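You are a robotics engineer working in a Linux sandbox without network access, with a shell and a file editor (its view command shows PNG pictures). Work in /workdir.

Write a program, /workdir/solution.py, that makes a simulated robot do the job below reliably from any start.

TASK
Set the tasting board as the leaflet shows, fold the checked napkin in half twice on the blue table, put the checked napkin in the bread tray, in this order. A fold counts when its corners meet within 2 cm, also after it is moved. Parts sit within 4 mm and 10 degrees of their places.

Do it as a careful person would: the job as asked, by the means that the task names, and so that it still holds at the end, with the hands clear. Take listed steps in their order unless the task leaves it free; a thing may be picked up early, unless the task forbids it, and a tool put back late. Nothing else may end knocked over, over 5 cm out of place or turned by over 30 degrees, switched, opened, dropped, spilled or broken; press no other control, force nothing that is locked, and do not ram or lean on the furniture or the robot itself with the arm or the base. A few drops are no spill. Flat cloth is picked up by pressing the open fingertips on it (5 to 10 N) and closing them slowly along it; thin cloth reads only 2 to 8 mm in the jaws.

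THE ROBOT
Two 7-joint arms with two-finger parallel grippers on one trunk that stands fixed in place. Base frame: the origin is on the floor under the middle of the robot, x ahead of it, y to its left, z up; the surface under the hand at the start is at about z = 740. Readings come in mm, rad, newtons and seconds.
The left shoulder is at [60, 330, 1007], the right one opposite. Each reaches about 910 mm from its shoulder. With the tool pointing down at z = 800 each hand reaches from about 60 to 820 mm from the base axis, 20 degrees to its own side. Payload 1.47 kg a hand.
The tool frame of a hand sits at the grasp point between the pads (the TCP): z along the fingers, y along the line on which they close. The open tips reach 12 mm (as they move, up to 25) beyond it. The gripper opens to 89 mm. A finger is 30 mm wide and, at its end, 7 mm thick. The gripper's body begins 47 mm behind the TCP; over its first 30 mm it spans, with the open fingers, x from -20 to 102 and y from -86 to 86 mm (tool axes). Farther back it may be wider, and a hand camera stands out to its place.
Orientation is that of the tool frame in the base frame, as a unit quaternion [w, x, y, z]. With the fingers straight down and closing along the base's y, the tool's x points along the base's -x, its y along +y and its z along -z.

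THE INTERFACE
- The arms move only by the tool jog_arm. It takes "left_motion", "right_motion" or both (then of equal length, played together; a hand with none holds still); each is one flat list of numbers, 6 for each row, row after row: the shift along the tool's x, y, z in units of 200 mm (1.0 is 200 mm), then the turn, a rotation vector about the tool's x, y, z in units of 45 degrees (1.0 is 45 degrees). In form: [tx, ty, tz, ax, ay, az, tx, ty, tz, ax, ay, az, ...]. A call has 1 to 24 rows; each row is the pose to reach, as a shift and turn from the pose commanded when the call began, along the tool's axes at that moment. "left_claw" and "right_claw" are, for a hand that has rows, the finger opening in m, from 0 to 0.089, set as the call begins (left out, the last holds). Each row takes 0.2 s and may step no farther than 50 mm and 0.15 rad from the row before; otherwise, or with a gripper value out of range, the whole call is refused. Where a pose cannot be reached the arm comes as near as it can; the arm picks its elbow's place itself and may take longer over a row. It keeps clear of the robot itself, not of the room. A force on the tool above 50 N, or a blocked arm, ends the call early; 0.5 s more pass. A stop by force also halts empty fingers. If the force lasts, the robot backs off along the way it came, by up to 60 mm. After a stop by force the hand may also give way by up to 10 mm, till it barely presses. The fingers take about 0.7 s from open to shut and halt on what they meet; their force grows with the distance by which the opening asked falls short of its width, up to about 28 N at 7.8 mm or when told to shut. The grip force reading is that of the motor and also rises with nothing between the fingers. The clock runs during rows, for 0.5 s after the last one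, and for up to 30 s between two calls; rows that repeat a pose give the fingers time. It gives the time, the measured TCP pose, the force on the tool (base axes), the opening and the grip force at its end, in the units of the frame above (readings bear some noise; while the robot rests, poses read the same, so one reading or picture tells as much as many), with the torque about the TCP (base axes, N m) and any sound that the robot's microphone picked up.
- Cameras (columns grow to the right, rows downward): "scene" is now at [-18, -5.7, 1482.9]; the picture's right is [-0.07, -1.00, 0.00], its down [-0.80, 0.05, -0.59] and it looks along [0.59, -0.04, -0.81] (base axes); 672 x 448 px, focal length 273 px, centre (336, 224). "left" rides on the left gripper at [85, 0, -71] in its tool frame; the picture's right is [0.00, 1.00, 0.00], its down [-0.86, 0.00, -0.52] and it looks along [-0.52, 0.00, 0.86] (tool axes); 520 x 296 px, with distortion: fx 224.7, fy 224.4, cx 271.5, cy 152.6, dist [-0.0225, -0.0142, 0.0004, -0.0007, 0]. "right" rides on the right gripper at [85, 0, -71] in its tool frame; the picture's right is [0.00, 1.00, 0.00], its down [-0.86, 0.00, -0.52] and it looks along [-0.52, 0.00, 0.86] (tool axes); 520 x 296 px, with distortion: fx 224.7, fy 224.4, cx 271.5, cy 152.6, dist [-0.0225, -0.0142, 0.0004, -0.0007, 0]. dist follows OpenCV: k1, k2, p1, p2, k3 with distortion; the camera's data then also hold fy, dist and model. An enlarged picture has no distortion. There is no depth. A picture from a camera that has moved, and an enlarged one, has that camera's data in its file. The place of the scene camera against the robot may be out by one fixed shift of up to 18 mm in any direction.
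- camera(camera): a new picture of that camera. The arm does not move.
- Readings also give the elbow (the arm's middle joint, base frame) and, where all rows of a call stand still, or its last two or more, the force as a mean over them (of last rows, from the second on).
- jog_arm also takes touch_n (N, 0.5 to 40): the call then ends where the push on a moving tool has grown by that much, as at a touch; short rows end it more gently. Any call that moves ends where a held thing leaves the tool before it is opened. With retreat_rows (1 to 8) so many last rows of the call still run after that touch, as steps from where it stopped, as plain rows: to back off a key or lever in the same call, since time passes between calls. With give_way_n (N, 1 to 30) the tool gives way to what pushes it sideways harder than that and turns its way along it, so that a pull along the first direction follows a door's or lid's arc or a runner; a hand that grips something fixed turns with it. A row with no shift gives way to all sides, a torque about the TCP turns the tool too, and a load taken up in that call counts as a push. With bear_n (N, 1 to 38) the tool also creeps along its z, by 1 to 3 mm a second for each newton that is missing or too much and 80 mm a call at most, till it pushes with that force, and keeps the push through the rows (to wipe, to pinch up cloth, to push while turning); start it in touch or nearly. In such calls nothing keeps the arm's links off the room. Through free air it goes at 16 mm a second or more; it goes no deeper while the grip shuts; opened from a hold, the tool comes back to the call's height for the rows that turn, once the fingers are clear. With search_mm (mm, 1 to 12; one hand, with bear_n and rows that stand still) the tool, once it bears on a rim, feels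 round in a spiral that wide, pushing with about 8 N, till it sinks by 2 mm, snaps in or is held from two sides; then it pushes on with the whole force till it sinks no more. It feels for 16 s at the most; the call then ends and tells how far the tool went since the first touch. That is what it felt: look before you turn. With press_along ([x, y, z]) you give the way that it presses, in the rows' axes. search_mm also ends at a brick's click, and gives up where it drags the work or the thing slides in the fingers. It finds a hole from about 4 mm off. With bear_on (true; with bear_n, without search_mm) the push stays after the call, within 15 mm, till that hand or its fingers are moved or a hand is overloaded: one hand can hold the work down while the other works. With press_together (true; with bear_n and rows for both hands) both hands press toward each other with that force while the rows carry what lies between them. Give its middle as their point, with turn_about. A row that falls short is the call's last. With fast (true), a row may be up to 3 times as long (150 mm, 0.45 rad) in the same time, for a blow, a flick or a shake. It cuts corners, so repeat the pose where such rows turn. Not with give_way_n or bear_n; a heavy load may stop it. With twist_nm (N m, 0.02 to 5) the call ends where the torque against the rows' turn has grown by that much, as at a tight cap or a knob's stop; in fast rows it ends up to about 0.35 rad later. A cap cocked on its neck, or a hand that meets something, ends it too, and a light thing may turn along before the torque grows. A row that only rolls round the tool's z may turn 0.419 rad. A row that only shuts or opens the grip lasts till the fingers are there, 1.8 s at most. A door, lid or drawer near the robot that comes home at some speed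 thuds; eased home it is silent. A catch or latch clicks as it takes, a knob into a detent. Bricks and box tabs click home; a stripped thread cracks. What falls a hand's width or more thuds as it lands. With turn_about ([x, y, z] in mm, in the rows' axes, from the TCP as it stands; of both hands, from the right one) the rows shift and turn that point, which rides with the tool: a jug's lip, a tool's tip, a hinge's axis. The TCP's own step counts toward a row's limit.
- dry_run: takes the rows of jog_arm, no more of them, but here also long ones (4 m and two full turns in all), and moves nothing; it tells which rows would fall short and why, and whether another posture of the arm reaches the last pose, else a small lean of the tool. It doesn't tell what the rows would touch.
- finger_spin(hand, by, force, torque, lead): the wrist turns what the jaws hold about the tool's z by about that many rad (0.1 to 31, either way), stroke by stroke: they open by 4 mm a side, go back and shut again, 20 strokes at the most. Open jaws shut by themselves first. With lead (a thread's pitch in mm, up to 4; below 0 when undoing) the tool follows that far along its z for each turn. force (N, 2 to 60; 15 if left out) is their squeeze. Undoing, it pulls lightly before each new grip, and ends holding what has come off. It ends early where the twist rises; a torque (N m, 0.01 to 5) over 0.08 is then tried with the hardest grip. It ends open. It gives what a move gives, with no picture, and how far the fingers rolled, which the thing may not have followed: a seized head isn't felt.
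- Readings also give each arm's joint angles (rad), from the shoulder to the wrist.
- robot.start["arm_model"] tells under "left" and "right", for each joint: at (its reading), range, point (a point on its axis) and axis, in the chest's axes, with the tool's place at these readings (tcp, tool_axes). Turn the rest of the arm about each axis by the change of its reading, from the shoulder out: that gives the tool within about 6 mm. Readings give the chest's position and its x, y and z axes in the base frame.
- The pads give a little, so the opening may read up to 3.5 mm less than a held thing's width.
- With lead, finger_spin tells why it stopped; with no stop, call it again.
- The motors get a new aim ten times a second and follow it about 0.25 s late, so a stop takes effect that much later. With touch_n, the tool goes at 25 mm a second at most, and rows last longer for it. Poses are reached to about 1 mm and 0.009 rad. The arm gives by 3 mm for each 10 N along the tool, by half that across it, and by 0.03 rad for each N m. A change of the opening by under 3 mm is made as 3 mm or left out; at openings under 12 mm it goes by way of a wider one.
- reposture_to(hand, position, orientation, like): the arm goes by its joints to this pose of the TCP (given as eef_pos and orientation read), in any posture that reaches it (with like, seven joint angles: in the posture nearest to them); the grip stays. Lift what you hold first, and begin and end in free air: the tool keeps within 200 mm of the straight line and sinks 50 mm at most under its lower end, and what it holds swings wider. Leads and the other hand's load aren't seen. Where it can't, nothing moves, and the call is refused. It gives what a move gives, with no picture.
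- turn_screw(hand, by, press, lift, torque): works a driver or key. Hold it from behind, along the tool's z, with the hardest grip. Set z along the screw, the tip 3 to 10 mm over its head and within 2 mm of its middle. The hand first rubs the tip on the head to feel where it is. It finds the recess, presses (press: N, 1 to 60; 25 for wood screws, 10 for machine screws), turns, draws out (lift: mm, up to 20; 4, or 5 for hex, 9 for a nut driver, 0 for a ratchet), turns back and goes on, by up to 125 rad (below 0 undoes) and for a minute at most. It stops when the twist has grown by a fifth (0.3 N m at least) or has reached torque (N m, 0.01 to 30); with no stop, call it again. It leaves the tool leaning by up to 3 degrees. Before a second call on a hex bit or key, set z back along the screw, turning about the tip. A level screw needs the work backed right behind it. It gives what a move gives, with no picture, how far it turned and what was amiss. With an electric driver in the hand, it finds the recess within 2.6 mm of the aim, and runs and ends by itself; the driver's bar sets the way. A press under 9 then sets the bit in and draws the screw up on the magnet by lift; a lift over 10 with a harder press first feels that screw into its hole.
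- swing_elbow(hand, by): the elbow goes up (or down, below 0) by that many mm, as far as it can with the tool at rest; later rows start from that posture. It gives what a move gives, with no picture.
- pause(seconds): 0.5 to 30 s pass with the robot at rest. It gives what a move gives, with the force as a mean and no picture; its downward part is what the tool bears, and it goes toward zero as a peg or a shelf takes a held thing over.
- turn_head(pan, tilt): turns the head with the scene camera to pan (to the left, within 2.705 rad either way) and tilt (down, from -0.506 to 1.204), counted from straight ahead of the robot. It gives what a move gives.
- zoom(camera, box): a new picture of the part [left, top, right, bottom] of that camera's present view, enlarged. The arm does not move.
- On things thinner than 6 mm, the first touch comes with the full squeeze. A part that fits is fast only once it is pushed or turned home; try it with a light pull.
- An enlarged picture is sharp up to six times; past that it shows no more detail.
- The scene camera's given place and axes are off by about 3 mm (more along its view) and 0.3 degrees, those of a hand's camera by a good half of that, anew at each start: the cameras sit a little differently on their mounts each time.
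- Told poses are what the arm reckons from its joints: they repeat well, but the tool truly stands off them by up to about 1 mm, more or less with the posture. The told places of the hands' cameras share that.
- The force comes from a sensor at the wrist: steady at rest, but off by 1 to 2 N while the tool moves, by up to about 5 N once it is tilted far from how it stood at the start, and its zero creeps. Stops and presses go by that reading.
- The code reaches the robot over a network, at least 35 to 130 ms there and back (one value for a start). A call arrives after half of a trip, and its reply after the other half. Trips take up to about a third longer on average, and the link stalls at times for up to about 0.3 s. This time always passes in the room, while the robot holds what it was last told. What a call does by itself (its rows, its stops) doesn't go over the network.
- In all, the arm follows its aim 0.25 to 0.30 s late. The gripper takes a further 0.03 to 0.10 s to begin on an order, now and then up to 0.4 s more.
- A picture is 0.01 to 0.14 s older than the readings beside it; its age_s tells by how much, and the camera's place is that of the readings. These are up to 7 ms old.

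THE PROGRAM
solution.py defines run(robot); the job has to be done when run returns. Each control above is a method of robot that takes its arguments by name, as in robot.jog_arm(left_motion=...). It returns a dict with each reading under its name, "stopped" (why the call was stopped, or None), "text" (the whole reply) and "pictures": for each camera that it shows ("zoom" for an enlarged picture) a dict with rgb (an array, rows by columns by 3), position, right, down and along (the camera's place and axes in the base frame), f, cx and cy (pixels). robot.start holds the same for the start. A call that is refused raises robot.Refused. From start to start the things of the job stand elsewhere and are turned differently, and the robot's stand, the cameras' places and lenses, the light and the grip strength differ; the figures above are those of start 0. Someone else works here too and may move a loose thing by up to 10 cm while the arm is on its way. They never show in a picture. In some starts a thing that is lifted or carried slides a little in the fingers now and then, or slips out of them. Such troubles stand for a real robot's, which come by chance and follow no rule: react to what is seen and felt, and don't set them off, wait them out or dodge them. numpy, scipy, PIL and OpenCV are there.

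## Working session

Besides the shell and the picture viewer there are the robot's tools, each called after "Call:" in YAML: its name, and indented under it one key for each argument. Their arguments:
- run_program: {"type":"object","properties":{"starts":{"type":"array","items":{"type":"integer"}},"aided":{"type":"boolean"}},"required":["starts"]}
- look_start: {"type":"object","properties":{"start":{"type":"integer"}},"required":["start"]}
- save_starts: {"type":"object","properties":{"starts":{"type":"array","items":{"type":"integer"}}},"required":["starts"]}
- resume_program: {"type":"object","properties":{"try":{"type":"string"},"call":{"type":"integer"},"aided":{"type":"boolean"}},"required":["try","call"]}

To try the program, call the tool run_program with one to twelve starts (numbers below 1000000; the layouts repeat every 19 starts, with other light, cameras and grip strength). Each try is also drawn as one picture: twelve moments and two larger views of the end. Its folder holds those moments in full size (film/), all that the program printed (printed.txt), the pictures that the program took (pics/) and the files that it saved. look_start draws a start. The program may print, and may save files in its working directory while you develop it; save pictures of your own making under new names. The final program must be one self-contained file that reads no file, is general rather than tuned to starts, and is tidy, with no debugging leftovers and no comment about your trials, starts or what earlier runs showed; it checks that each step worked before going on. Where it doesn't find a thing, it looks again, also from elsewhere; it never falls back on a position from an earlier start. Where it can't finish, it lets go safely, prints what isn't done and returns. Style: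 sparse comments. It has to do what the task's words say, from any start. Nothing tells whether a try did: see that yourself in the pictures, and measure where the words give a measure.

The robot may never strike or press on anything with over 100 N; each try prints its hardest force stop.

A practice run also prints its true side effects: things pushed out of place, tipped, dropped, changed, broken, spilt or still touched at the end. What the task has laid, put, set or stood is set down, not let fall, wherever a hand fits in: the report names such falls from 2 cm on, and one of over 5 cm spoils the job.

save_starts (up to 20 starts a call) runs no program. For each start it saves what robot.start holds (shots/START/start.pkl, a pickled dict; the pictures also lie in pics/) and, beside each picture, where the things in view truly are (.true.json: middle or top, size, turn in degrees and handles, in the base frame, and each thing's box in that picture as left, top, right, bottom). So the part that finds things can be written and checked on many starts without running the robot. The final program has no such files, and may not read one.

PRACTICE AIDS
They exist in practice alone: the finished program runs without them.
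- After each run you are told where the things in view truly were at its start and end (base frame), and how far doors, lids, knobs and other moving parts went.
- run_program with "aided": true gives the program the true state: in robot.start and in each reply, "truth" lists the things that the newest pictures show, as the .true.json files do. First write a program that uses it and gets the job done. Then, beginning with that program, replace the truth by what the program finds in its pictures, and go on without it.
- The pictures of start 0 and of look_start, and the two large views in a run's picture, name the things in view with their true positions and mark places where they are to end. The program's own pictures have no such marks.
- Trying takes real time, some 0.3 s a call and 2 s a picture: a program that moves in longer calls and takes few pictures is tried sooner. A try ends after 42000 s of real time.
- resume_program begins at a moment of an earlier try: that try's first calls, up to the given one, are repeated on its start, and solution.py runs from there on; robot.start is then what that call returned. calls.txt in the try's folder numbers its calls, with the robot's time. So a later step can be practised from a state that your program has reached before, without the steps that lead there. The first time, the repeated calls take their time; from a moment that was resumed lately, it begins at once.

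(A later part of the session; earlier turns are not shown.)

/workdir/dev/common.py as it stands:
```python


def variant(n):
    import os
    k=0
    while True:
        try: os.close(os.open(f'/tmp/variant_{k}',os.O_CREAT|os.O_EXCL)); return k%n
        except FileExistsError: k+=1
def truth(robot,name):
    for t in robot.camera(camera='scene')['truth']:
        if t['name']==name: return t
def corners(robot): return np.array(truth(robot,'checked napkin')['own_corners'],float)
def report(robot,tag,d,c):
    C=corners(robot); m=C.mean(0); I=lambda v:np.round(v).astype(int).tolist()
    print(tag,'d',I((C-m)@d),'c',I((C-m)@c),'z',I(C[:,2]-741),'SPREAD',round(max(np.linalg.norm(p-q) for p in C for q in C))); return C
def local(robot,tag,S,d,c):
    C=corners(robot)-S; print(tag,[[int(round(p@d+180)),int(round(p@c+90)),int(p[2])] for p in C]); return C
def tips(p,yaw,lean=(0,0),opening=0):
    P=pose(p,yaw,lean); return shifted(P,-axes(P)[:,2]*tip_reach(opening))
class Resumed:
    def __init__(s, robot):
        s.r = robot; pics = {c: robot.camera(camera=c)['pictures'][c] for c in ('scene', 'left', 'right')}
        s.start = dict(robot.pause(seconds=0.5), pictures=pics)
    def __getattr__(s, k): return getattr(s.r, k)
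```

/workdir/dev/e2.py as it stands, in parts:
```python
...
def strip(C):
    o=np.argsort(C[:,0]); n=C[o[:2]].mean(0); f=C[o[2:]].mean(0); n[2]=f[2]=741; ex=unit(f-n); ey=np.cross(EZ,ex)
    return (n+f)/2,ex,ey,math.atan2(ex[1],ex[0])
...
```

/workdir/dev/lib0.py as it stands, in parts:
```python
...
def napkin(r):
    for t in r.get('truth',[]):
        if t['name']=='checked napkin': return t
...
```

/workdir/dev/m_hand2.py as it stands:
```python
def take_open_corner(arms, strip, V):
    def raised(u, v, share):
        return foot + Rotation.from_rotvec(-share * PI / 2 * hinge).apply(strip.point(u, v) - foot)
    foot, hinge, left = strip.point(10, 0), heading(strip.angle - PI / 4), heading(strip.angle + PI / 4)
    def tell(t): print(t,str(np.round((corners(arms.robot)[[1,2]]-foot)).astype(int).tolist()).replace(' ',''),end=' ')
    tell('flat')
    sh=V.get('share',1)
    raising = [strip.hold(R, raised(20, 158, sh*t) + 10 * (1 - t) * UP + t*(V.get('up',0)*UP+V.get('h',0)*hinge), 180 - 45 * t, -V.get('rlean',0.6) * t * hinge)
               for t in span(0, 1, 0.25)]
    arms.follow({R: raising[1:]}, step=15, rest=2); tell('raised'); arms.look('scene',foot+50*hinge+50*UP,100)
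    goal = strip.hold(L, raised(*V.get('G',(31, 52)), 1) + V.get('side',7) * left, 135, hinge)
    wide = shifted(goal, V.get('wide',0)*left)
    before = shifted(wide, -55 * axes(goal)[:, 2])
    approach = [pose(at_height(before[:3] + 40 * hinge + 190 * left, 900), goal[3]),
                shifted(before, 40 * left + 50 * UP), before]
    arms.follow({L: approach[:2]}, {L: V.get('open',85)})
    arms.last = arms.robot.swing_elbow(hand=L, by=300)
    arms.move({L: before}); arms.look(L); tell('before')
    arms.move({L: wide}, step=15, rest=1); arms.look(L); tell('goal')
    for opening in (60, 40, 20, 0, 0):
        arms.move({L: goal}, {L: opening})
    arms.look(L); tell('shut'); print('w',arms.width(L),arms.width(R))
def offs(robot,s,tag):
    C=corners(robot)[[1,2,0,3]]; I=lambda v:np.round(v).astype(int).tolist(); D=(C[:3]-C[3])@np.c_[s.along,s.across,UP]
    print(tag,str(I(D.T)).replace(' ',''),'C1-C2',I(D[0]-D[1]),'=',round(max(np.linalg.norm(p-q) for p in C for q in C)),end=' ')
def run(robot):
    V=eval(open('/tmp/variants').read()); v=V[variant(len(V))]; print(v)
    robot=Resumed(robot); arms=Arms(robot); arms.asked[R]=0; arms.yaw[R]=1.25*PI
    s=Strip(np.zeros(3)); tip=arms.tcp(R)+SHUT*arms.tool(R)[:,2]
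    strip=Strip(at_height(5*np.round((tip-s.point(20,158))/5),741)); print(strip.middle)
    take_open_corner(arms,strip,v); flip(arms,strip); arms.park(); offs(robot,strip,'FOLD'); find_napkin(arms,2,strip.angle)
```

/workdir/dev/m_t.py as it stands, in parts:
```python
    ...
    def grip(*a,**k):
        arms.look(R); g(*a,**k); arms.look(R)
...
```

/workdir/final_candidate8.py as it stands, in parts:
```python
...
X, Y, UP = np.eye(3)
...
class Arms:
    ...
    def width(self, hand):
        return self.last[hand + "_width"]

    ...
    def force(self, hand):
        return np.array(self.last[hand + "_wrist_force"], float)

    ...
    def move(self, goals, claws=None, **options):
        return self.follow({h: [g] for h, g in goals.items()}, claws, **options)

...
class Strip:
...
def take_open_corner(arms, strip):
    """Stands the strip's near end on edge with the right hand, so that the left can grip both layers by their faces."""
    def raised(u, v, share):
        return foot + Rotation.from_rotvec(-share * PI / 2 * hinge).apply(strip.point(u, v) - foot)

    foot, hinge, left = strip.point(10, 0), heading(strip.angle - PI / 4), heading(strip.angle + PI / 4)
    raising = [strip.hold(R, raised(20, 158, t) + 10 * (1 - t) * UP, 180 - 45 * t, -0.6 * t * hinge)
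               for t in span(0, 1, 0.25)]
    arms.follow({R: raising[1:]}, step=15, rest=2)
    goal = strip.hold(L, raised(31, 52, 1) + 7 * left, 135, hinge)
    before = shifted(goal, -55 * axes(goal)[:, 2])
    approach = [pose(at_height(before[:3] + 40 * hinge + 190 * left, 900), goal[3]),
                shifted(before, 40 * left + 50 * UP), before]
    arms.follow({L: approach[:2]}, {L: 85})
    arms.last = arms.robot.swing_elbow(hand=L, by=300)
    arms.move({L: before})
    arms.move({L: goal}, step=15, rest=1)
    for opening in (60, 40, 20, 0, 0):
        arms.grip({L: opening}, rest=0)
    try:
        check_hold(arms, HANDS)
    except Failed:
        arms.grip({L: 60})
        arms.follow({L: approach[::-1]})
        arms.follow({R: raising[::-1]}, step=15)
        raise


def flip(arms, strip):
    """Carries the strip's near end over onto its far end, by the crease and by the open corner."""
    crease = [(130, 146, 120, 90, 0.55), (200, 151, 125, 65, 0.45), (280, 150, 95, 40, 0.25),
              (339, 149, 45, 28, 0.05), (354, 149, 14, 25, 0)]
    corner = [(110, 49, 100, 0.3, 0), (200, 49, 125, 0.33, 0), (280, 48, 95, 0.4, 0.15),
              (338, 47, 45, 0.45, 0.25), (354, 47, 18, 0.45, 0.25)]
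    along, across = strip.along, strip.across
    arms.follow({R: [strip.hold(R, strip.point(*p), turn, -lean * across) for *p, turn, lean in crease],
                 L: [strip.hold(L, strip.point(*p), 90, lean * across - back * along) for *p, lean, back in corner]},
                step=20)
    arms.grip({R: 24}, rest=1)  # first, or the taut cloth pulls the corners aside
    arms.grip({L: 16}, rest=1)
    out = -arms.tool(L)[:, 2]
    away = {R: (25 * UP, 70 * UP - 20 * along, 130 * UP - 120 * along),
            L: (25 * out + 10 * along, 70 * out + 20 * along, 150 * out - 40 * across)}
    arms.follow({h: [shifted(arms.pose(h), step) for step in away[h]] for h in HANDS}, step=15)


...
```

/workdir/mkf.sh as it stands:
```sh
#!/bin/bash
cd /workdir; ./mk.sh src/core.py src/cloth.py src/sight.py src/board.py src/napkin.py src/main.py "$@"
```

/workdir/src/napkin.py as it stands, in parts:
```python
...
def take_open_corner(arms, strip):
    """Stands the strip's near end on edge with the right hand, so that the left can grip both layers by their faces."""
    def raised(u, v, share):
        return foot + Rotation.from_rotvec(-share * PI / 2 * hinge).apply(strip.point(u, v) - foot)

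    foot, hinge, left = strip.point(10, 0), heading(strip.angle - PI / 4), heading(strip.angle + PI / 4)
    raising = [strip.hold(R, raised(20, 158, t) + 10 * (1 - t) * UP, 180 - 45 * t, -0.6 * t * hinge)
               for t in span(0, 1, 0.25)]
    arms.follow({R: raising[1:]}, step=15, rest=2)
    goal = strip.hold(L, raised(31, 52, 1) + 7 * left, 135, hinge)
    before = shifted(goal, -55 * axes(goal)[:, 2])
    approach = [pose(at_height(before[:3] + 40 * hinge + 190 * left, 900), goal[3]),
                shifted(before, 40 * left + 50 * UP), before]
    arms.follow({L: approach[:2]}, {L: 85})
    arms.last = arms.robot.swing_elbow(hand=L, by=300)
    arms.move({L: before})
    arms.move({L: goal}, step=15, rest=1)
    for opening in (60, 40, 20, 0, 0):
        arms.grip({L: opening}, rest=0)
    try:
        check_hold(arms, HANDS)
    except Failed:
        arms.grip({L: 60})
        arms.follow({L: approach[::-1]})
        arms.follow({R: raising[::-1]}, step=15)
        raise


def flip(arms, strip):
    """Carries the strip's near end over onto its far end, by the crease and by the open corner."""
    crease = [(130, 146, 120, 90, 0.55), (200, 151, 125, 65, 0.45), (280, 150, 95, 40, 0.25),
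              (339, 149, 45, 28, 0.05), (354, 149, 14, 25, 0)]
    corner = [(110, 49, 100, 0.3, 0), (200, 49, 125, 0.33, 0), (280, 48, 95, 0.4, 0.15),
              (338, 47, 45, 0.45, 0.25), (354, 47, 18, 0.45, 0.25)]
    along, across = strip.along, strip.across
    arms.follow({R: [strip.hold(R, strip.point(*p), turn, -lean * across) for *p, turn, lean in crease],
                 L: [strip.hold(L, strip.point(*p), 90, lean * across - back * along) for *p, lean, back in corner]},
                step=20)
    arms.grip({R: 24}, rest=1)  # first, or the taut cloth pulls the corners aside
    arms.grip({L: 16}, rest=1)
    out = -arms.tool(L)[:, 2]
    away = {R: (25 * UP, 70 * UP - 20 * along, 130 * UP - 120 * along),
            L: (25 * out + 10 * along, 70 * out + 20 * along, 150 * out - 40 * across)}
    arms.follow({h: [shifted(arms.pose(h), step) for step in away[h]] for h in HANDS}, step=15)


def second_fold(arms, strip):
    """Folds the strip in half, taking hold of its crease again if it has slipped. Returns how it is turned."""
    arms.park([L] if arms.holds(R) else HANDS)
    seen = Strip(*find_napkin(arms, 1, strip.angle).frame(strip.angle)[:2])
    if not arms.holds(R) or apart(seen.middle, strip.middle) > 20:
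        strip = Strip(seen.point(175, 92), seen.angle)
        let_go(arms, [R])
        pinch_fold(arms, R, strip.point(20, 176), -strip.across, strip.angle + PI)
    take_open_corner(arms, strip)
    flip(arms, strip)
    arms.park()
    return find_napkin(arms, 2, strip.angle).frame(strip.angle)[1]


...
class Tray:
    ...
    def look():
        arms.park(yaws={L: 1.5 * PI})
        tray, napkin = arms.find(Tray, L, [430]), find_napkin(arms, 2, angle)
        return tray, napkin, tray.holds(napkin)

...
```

View /tmp/m.png

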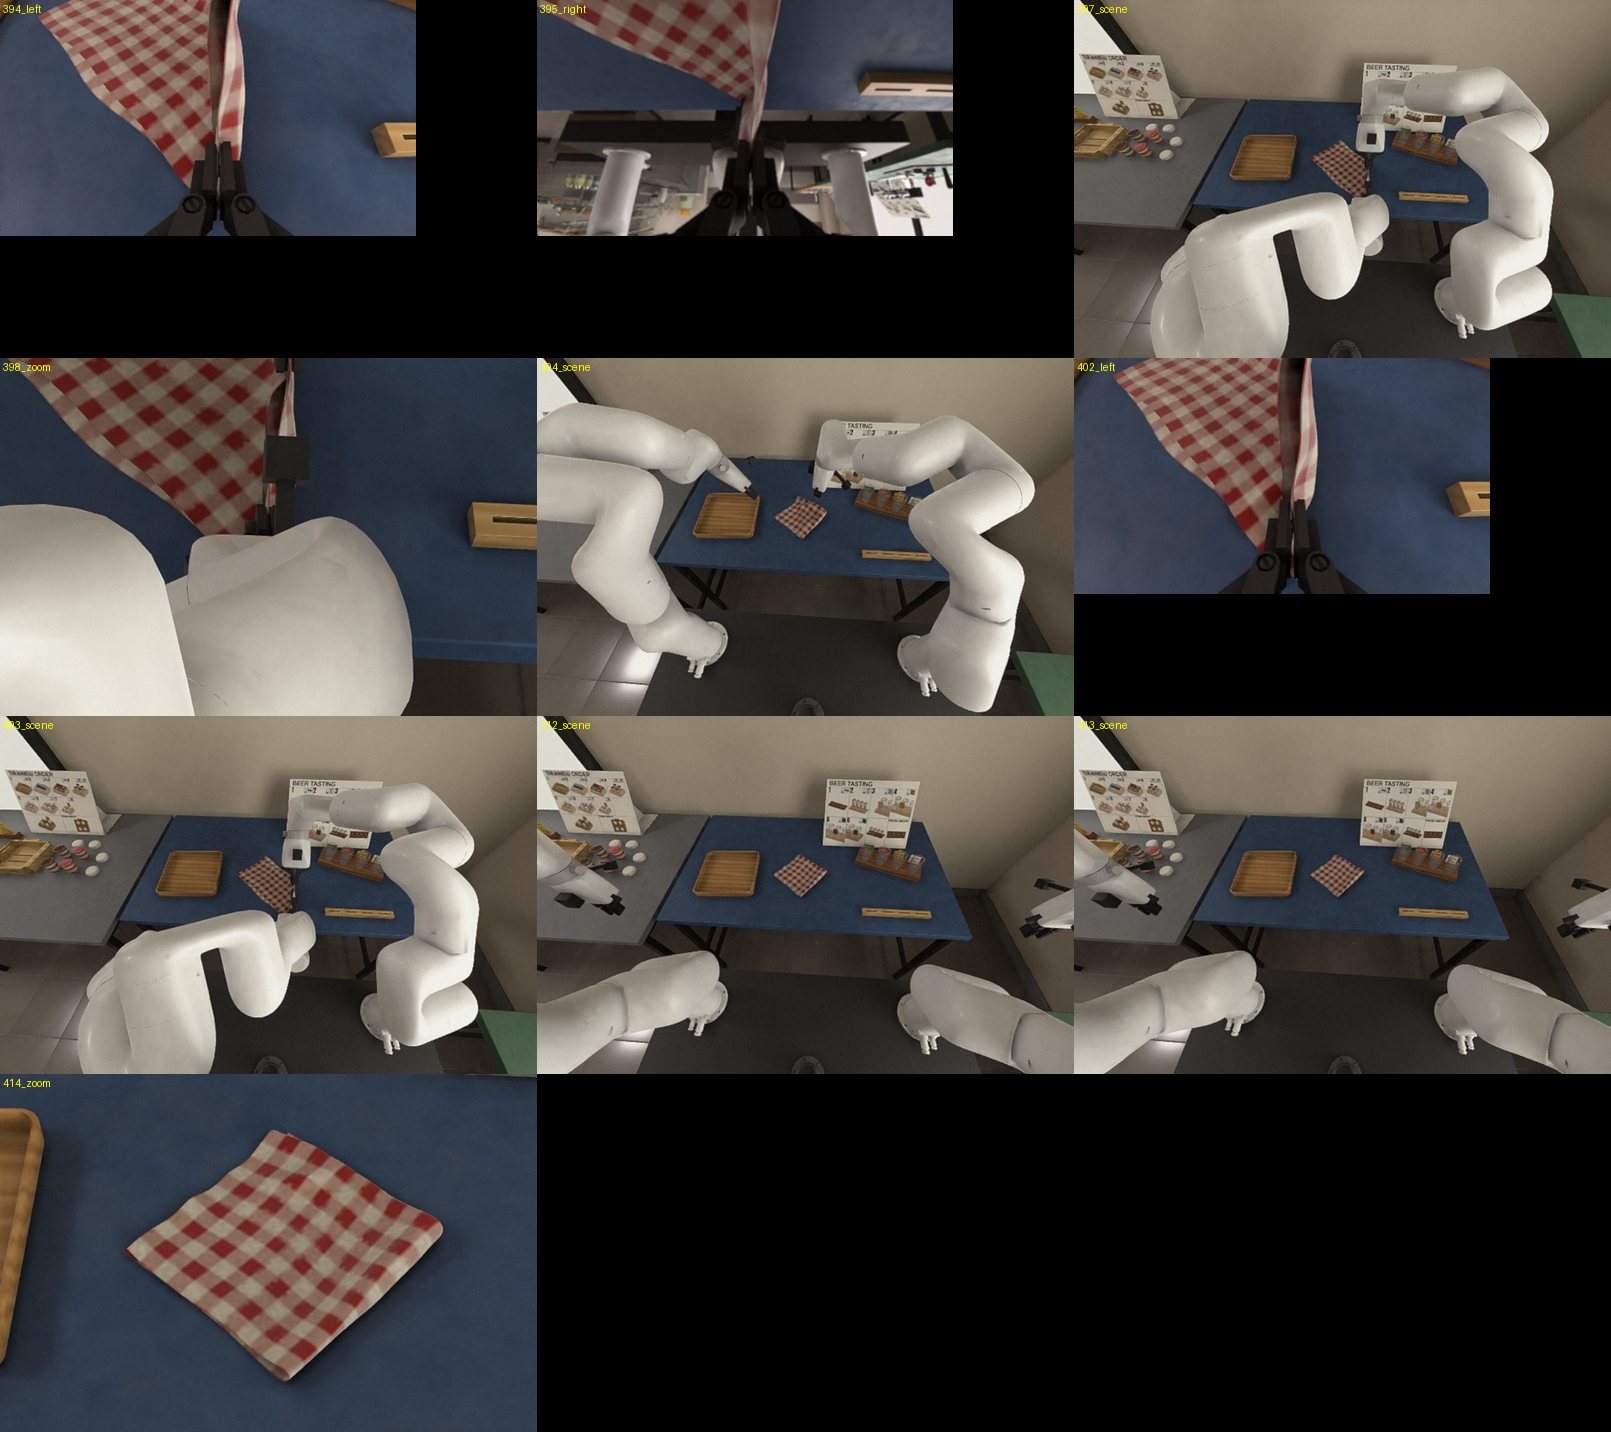

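```bash
cd /workdir && python - <<'E'
s=open('dev/m_hand2.py').read()
n=open('src/napkin.py').read()
f=n[n.index('def flip('):n.index('def second_fold')].replace('def flip(arms, strip):','def flip(arms, strip, V):')
f=f.replace("    along, across = strip.along","    G=V.get('G',(31,52)); corner=[(u-(G[0]-31)*w,v+G[1]-52,*r) for w,(u,v,*r) in zip((0,0,.6,1,1),corner)]\n    along, across = strip.along")
f=f.replace("    arms.grip({R: 24}, rest=1)","    print('landed w',arms.width(L),arms.width(R),arms.force(L),arms.force(R)); arms.look(L)\n    arms.grip({R: 24}, rest=1)")
s=s.replace('def offs(',f+'def offs(').replace('flip(arms,strip);','flip(arms,strip,v);').replace("arms.move({L: goal}, {L: opening})","arms.grip({L: opening}, rest=0)")
s=s.replace("; tell('raised'); arms.look('scene',foot+50*hinge+50*UP,100)","").replace("; arms.look(L); tell('before')","").replace("; tell('goal')","")
open('dev/m_hand3.py','w').write(s)
E
echo "[{'G':(36,57)},{'G':(27,48)}]" > /tmp/variants; rm -f /tmp/variant_*; ./mkf.sh dev/common.py dev/m_hand3.py
```

```text
(no output)
```

Call:
resume_program:
  try: "204_start283"
  call: 337
  aided: true

```text
start 283: the program ran to its end; ended at 496 s after 30 calls; force stops 0; side effects: none; picture: runs/209_start283/film.png
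truly, at the start (base frame, mm): beer tasting board middle [696.0, -337.0, 751.0], turned 71.0 degrees; tasting glass middle [493.0, -179.0, 784.0], turned -18.0 degrees; wheat beer card middle [420.0, -358.0, 770.0], turned -90.0 degrees; tasting glass middle [534.0, -323.0, 784.0], turned -154.0 degrees; pale beer card middle [420.0, -225.0, 770.0], turned -90.0 degrees; tasting glass middle [474.0, -523.0, 784.0], turned 129.0 degrees; amber beer card middle [420.0, -424.0, 770.0], turned -90.0 degrees; tasting glass middle [352.0, -210.0, 784.0], turned -144.0 degrees; hoppy beer card middle [420.0, -292.0, 770.0], turned -90.0 degrees; checked napkin middle [563.0, 62.0, 740.0], its own corners [[379.0, 250.0, 741.0], [378.0, -112.0, 741.0], [738.0, -120.0, 741.0], [739.0, 243.0, 741.0]], 100% lying open; blue table top [695.0, 20.0, 740.0], turned -90.0 degrees; bread tray top [591.0, 406.0, 745.0], turned -87.0 degrees
truly, at the end (base frame, mm): beer tasting board middle [696.0, -337.0, 751.0], turned 71.0 degrees; tasting glass middle [716.0, -229.0, 793.0], turned -18.0 degrees; wheat beer card middle [700.0, -453.0, 774.0], turned 71.0 degrees; tasting glass middle [669.0, -365.0, 793.0], turned -154.0 degrees; pale beer card middle [724.0, -384.0, 774.0], turned 71.0 degrees; tasting glass middle [645.0, -434.0, 793.0], turned 129.0 degrees; amber beer card middle [748.0, -317.0, 774.0], turned 71.0 degrees; tasting glass middle [692.0, -297.0, 793.0], turned -144.0 degrees; hoppy beer card middle [769.0, -249.0, 774.0], turned 71.0 degrees; checked napkin middle [609.0, 79.0, 744.0], its own corners [[599.0, 201.0, 742.0], [604.0, 203.0, 742.0], [600.0, 204.0, 748.0], [595.0, 190.0, 741.0]], 28% lying open; blue table top [695.0, 20.0, 740.0], turned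 -90.0 degrees; bread tray top [591.0, 406.0, 745.0], turned -87.0 degrees; bread tray middle [591.0, 406.0, 755.0], turned -87.0 degrees
{'G': (36, 57)}
[535.  -0. 741.]
flat [[-4,7,0],[-5,-9,0]] shut [[9,16,4],[5,-3,6]] w 1.9 1.9
landed w 1.9 2.4 [ 2.3 -1.9 -1.2] [-3.1  2.4  2. ]
FOLD [[16,13,11],[-3,-6,-5],[1,7,1]] C1-C2 [2, 4, -6] = 16
```

Call:
resume_program:
  try: "204_start283"
  call: 337
  aided: true

```text
start 283: the program ran to its end; ended at 497 s after 30 calls; force stops 0; side effects: none; picture: runs/210_start283/film.png
truly, at the start (base frame, mm): beer tasting board middle [696.0, -337.0, 751.0], turned 71.0 degrees; tasting glass middle [493.0, -179.0, 784.0], turned -18.0 degrees; wheat beer card middle [420.0, -358.0, 770.0], turned -90.0 degrees; tasting glass middle [534.0, -323.0, 784.0], turned -154.0 degrees; pale beer card middle [420.0, -225.0, 770.0], turned -90.0 degrees; tasting glass middle [474.0, -523.0, 784.0], turned 129.0 degrees; amber beer card middle [420.0, -424.0, 770.0], turned -90.0 degrees; tasting glass middle [352.0, -210.0, 784.0], turned -144.0 degrees; hoppy beer card middle [420.0, -292.0, 770.0], turned -90.0 degrees; checked napkin middle [563.0, 62.0, 740.0], its own corners [[379.0, 250.0, 741.0], [378.0, -112.0, 741.0], [738.0, -120.0, 741.0], [739.0, 243.0, 741.0]], 100% lying open; blue table top [695.0, 20.0, 740.0], turned -90.0 degrees; bread tray top [591.0, 406.0, 745.0], turned -87.0 degrees
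truly, at the end (base frame, mm): beer tasting board middle [696.0, -337.0, 751.0], turned 71.0 degrees; tasting glass middle [716.0, -229.0, 793.0], turned -18.0 degrees; wheat beer card middle [700.0, -453.0, 774.0], turned 71.0 degrees; tasting glass middle [669.0, -365.0, 793.0], turned -154.0 degrees; pale beer card middle [724.0, -384.0, 774.0], turned 71.0 degrees; tasting glass middle [645.0, -434.0, 793.0], turned 129.0 degrees; amber beer card middle [748.0, -317.0, 774.0], turned 71.0 degrees; tasting glass middle [692.0, -297.0, 793.0], turned -144.0 degrees; hoppy beer card middle [769.0, -249.0, 774.0], turned 71.0 degrees; checked napkin middle [610.0, 65.0, 747.0], its own corners [[593.0, 199.0, 742.0], [558.0, 54.0, 742.0], [598.0, 192.0, 746.0], [590.0, 187.0, 741.0]], 26% lying open; blue table top [695.0, 20.0, 740.0], turned -90.0 degrees; bread tray top [591.0, 406.0, 745.0], turned -87.0 degrees; bread tray middle [591.0, 406.0, 755.0], turned -87.0 degrees
{'G': (27, 48)}
[535.  -0. 741.]
flat [[-4,7,0],[-5,-9,0]] shut [[16,-3,10],[8,-5,12]] w 1.7 1.9
landed w 1.7 1.9 [-0.5 -0.2 -0.4] [-0.1  0.5  0.4]
FOLD [[-117,9,11],[71,2,-6],[1,5,1]] C1-C2 [-126, 69, -4] = 149
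```

```bash
cd /workdir && for f in $(ls runs/*/log.txt); do w=$(grep "grip<take_open_corner" $f | tail -2 | sed 's/.* w\([0-9.]*\).*/\1/' | tr '\n' ','); x=$(grep " flip<" $f | head -2 | tail -1 | sed 's/.*| l[^w]* w\([0-9.]*\) | r[^w]* w\([0-9.]*\).*/\1\/\2/'); [ -n "$w" ] && echo -n "$(echo $f | cut -d/ -f2 | sed 's/_start/:/') $w $x; "; done | cut -c1-5000; echo; grep -h -o "w [0-9.]* [0-9.]*" runs/1[89]*/printed.txt | tr '\n' ';'
```

```text
075:1 2.1,2.1, ; 075:11 2.1,2.1, ; 075:13 2.3,2.3, ; 075:14 1.9,1.9, ; 075:15 2.0,2.0, ; 075:7 2.0,2.0, ; 086:6 2.0,2.0, ; 087:0 2.5,2.5, ; 087:10 2.1,2.1, ; 087:11 2.1,2.1, ; 087:17 2.0,2.0, ; 087:18 2.3,2.3, ; 087:3 2.5,2.5, ; 087:6 2.0,2.0, ; 097:1 2.1,2.1, ; 097:12 2.4,2.4, ; 097:13 2.3,2.3, ; 097:14 1.9,1.9, ; 097:2 2.5,2.5, ; 097:3 2.5,2.5, ; 097:7 2.0,2.0, ; 097:9 2.2,2.2, ; 102:12 2.0,2.0, ; 102:13 2.0,2.0, ; 102:16 2.4,2.4, ; 102:17 2.4,2.4, ; 102:2 2.5,2.5, ; 102:3 2.5,2.5, ; 102:5 1.9,1.9, ; 102:9 1.9,1.9, ; 103:101 2.5,2.5, ; 103:102 2.0,2.0, ; 103:103 2.1,2.1, ; 103:105 2.0,2.0, ; 103:106 2.4,2.4, ; 103:107 2.4,2.4, ; 103:108 2.0,2.0, ; 106:101 2.2,2.2, 2.2/2.5; 106:103 2.1,2.1, 2.1/2.3; 106:104 2.0,2.0, 2.0/2.5; 106:107 1.9,1.9, 1.9/2.4; 106:109 2.0,2.0, 2.0/2.4; 106:110 2.5,2.5, 2.5/2.5; 106:111 2.4,2.4, 2.4/2.4; 112:113 2.4,2.4, 2.4/2.4; 112:115 1.9,1.9, 1.9/2.4; 112:116 1.9,1.9, 1.9/2.2; 112:117 2.1,2.1, 2.1/2.3; 112:118 1.9,1.9, 1.9/1.9; 112:119 2.1,2.1, 2.1/2.3; 114:112 2.3,2.3, 2.3/2.0; 114:114 1.9,1.9, 1.9/2.2; 114:119 2.1,2.1, 2.1/2.3; 114:120 2.0,2.0, 2.0/2.4; 114:121 2.0,2.0, 2.0/2.4; 114:122 1.9,1.9, 1.9/2.2; 114:124 2.3,2.3, 2.3/2.3; 121:128 2.1,2.1, 2.3/2.3; 121:129 1.9,1.9, 1.9/2.4; 121:130 2.6,2.6, 2.6/2.6; 121:131 2.0,2.0, 2.0/2.3; 121:132 2.2,2.2, 2.2/2.2; 121:133 1.9,1.9, 1.9/2.4; 121:134 2.0,2.0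, 2.0/2.4; 121:135 1.9,1.9, 1.9/2.3; 121:136 2.0,2.0, 2.0/2.8; 122:125 2.1,2.1, 2.1/2.3; 122:126 2.3,2.3, 2.3/2.3; 122:127 2.1,2.1, 2.1/2.3; 122:128 2.1,2.1, 2.1/2.3; 125:134 2.4,2.4, 2.4/2.4; 125:137 2.4,2.4, 2.4/2.1; 125:138 2.0,2.0, 2.0/2.4; 125:140 2.0,2.0, 2.3/2.3; 125:141 2.3,2.3, 2.3/2.3; 125:142 1.9,1.9, 1.9/2.4; 125:143 2.0,2.0, 2.0/2.3; 125:144 2.0,2.0, 2.0/2.5; 125:145 1.9,1.9, 1.9/2.4; 125:147 2.4,2.4, 2.4/2.0; 143:139 1.9,1.9, 1.9/2.4; 143:144 2.0,2.0, 2.0/2.5; 143:146 2.4,2.4, 2.4/1.9; 143:147 2.4,2.4, 2.4/2.4; 143:148 2.3,2.3, 2.3/2.0; 143:149 2.0,2.0, 2.0/2.8; 143:150 2.3,2.3, 2.3/2.1; 143:151 2.0,2.0, 2.0/2.8; 143:152 2.3,2.3, 2.3/1.9; 143:153 1.9,1.9, 1.9/2.6; 143:154 2.0,2.0, 2.0/2.5; 143:158 2.6,2.6, 2.6/2.6; 147:159 2.0,2.0, 2.0/2.4; 147:160 1.9,1.9, 1.9/2.6; 147:161 2.3,2.3, 2.3/2.3; 147:162 2.1,2.1, 2.1/2.4; 147:163 2.0,2.0, 2.0/2.3; 147:164 2.0,2.0, 2.0/2.3; 147:165 2.3,2.3, 2.3/2.0; 147:166 2.3,2.3, 2.3/2.0; 147:167 2.4,2.4, 2.4/2.0; 147:168 2.4,2.4, 2.4/1.9; 147:169 2.0,2.0, 2.0/2.5; 147:170 2.4,2.4, 2.4/2.0; 157:171 1.9,1.9, 1.9/2.4; 157:172 2.4,2.4, 2.4/2.4; 157:173 2.1,2.1, 2.1/2.3; 157:174 2.1,2.1, 2.1/2.5; 157:175 2.4,2.4, 2.4/2.0; 157:176 2.0,2.0, 2.0/2.4; 157:177 2.0,2.0, 2.0/2.4; 157:178 2.1,2.1, 2.1/2.4; 157:179 2.0,2.0, 2.0/2.8; 157:180 1.9,1.9, 1.9/2.5; 157:181 1.9,1.9, 1.9/2.2; 157:182 2.5,2.5, 2.5/2.0; 187:220 2.1,2.1, 2.1/2.3; 187:221 2.0,2.0, 2.0/2.3; 187:222 2.4,2.4, 2.4/2.0; 187:223 2.0,2.0, 2.0/2.4; 187:224 2.0,2.0, 2.0/2.4; 187:225 1.9,1.9, 1.9/1.9; 187:228 2.0,2.0, 2.0/2.4; 187:230 2.4,2.4, 2.4/2.4; 187:237 2.3,2.3, 2.3/1.9; 187:239 2.0,2.0, 2.0/2.4; 187:249 2.5,2.5, 2.5/2.5; 

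w 3.2 ;w 3.2 ;w 8 ;w 23 ;w 5 ;w 3 ;w 5 ;w 24 ;w 24 ;w 9 ;w 2 ;w 7 ;w 3 ;w 20 ;w 1 ;w 1 ;w 21 ;w 3 ;w 20 ;w 6 ;w 5 ;w 7 ;w 5 ;w 3 ;w 5 ;w 16 ;w 16 ;
```

```bash
cd /workdir && sed -i "s/u-(G\[0\]-31)\*w,v+G\[1\]-52/u-V['du']*w,v+V['dv']/" dev/m_hand3.py && echo "[{'G':(36,57),'du':11,'dv':6}]" > /tmp/variants; rm -f /tmp/variant_*; ./mkf.sh dev/common.py dev/m_hand3.py
```

```text
(no output)
```

Call:
resume_program:
  try: "204_start283"
  call: 337
  aided: true

```text
start 283: the program ran to its end; ended at 502 s after 30 calls; force stops 0; side effects: none; picture: runs/211_start283/film.png
truly, at the start (base frame, mm): beer tasting board middle [696.0, -337.0, 751.0], turned 71.0 degrees; tasting glass middle [493.0, -179.0, 784.0], turned -18.0 degrees; wheat beer card middle [420.0, -358.0, 770.0], turned -90.0 degrees; tasting glass middle [534.0, -323.0, 784.0], turned -154.0 degrees; pale beer card middle [420.0, -225.0, 770.0], turned -90.0 degrees; tasting glass middle [474.0, -523.0, 784.0], turned 129.0 degrees; amber beer card middle [420.0, -424.0, 770.0], turned -90.0 degrees; tasting glass middle [352.0, -210.0, 784.0], turned -144.0 degrees; hoppy beer card middle [420.0, -292.0, 770.0], turned -90.0 degrees; checked napkin middle [563.0, 62.0, 740.0], its own corners [[379.0, 250.0, 741.0], [378.0, -112.0, 741.0], [738.0, -120.0, 741.0], [739.0, 243.0, 741.0]], 100% lying open; blue table top [695.0, 20.0, 740.0], turned -90.0 degrees; bread tray top [591.0, 406.0, 745.0], turned -87.0 degrees
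truly, at the end (base frame, mm): beer tasting board middle [696.0, -337.0, 751.0], turned 71.0 degrees; tasting glass middle [716.0, -229.0, 793.0], turned -18.0 degrees; wheat beer card middle [700.0, -453.0, 774.0], turned 71.0 degrees; tasting glass middle [669.0, -365.0, 793.0], turned -154.0 degrees; pale beer card middle [724.0, -384.0, 774.0], turned 71.0 degrees; tasting glass middle [645.0, -434.0, 793.0], turned 129.0 degrees; amber beer card middle [748.0, -317.0, 774.0], turned 71.0 degrees; tasting glass middle [692.0, -297.0, 793.0], turned -144.0 degrees; hoppy beer card middle [769.0, -249.0, 774.0], turned 71.0 degrees; checked napkin middle [608.0, 75.0, 744.0], its own corners [[598.0, 201.0, 742.0], [600.0, 197.0, 743.0], [596.0, 198.0, 748.0], [594.0, 189.0, 741.0]], 27% lying open; blue table top [695.0, 20.0, 740.0], turned -90.0 degrees; bread tray top [591.0, 406.0, 745.0], turned -87.0 degrees; bread tray middle [591.0, 406.0, 755.0], turned -87.0 degrees
{'G': (36, 57), 'du': 11, 'dv': 6}
[535.  -0. 741.]
flat [[-4,7,0],[-5,-9,0]] shut [[11,11,2],[4,-4,6]] w 2.4 1.9
landed w 2.4 2.4 [ 2.2 -1.7 -1.3] [-2.7  2.3  1.5]
FOLD [[10,8,11],[-1,-5,-6],[2,7,1]] C1-C2 [2, 4, -5] = 13
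```

Call:
resume_program:
  try: "187_start223"
  call: 349
  aided: true

```text
start 223: the program ran to its end; ended at 493 s after 30 calls; force stops 0; side effects: none; picture: runs/212_start223/film.png
truly, at the start (base frame, mm): beer tasting board middle [657.0, -221.0, 751.0], turned -80.0 degrees; tasting glass middle [494.0, -111.0, 784.0], turned 54.0 degrees; wheat beer card middle [370.0, -258.0, 770.0], turned -90.0 degrees; tasting glass middle [312.0, -174.0, 784.0], turned -94.0 degrees; pale beer card middle [370.0, -125.0, 770.0], turned -90.0 degrees; tasting glass middle [333.0, -453.0, 784.0], turned 179.0 degrees; amber beer card middle [370.0, -324.0, 770.0], turned -90.0 degrees; tasting glass middle [489.0, -415.0, 784.0], turned -59.0 degrees; hoppy beer card middle [370.0, -192.0, 770.0], turned -90.0 degrees; checked napkin middle [507.0, 146.0, 740.0], its own corners [[312.0, 323.0, 741.0], [333.0, -39.0, 741.0], [693.0, -25.0, 741.0], [671.0, 338.0, 741.0]], 100% lying open; blue table top [645.0, 120.0, 740.0], turned -90.0 degrees; bread tray top [541.0, 522.0, 745.0], turned -97.0 degrees; leaflet middle [858.0, -238.0, 873.0], turned -88.0 degrees
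truly, at the end (base frame, mm): beer tasting board middle [657.0, -221.0, 751.0], turned -80.0 degrees; tasting glass middle [654.0, -111.0, 793.0], turned 54.0 degrees; wheat beer card middle [597.0, -122.0, 774.0], turned -80.0 degrees; tasting glass middle [667.0, -182.0, 793.0], turned -144.0 degrees; pale beer card middle [610.0, -192.0, 774.0], turned -80.0 degrees; tasting glass middle [680.0, -253.0, 793.0], turned 179.0 degrees; amber beer card middle [623.0, -264.0, 774.0], turned -80.0 degrees; tasting glass middle [692.0, -324.0, 793.0], turned -59.0 degrees; hoppy beer card middle [636.0, -335.0, 774.0], turned -80.0 degrees; checked napkin middle [592.0, 134.0, 744.0], its own corners [[582.0, 259.0, 742.0], [586.0, 255.0, 743.0], [582.0, 257.0, 748.0], [578.0, 248.0, 741.0]], 27% lying open; blue table top [645.0, 120.0, 740.0], turned -90.0 degrees; bread tray top [541.0, 522.0, 745.0], turned -97.0 degrees; bread tray middle [541.0, 522.0, 755.0], turned -97.0 degrees
{'G': (36, 57), 'du': 11, 'dv': 6}
[520.  60. 741.]
flat [[-3,2,1],[-6,-10,0]] shut [[11,16,4],[5,-2,5]] w 2.4 2.0
landed w 2.4 2.4 [ 2.9 -1.7 -0.7] [-2.8  1.7  1.1]
FOLD [[11,9,11],[1,-4,-5],[2,7,1]] C1-C2 [1, 4, -5] = 12
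```

```bash
cd /workdir && tail -n 4 runs/19[01]_start223/printed.txt runs/189_start223/printed.txt
```

```text
==> runs/190_start223/printed.txt <==
{'side': -8}
FOLD [[8,10,11],[2,-4,-6],[2,9,1]] C1-C2 [-2, 6, -7] = 14 
==> runs/191_start223/printed.txt <==
{'share': 0.85}
FOLD [[10,4,11],[0,-7,-6],[2,5,1]] C1-C2 [6, 7, -3] = 12 
==> runs/189_start223/printed.txt <==
{'side': 16}
FOLD [[16,12,11],[1,-9,-6],[3,3,1]] C1-C2 [4, 11, 0] = 16 
```

```bash
cd /workdir && python - <<'E'
p='src/napkin.py'; s=open(p).read()
for a,b in (("raised(31, 52, 1)","raised(36, 57, 1)"),
("[(110, 49, 100, 0.3, 0), (200, 49, 125, 0.33, 0), (280, 48, 95, 0.4, 0.15),","[(110, 55, 100, 0.3, 0), (200, 55, 125, 0.33, 0), (273, 54, 95, 0.4, 0.15),"),
("(338, 47, 45, 0.45, 0.25), (354, 47, 18, 0.45, 0.25)]","(327, 53, 45, 0.45, 0.25), (343, 53, 18, 0.45, 0.25)]")):
    assert a in s; s=s.replace(a,b)
open(p,'w').write(s)
E
./mkf.sh && cp -r src src_bak25 && cp solution.py final_candidate9.py && diff final_candidate8.py solution.py; awk 'length>120' solution.py | wc -l; python -c "import ast;ast.parse(open('solution.py').read())"
```

```text
1309,1310c1309,1312
<     if abs(slid) > 2:
<         arms.grip({R: 12})
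---
>     for opening in (12, 22, 22):
>         if abs(slid) < 2:
>             break
>         arms.grip({R: opening})
1573c1575
<     goal = strip.hold(L, raised(31, 52, 1) + 7 * left, 135, hinge)
---
>     goal = strip.hold(L, raised(36, 57, 1) + 7 * left, 135, hinge)
1596,1597c1598,1599
<     corner = [(110, 49, 100, 0.3, 0), (200, 49, 125, 0.33, 0), (280, 48, 95, 0.4, 0.15),
<               (338, 47, 45, 0.45, 0.25), (354, 47, 18, 0.45, 0.25)]
---
>     corner = [(110, 55, 100, 0.3, 0), (200, 55, 125, 0.33, 0), (273, 54, 95, 0.4, 0.15),
>               (327, 53, 45, 0.45, 0.25), (343, 53, 18, 0.45, 0.25)]
0
```

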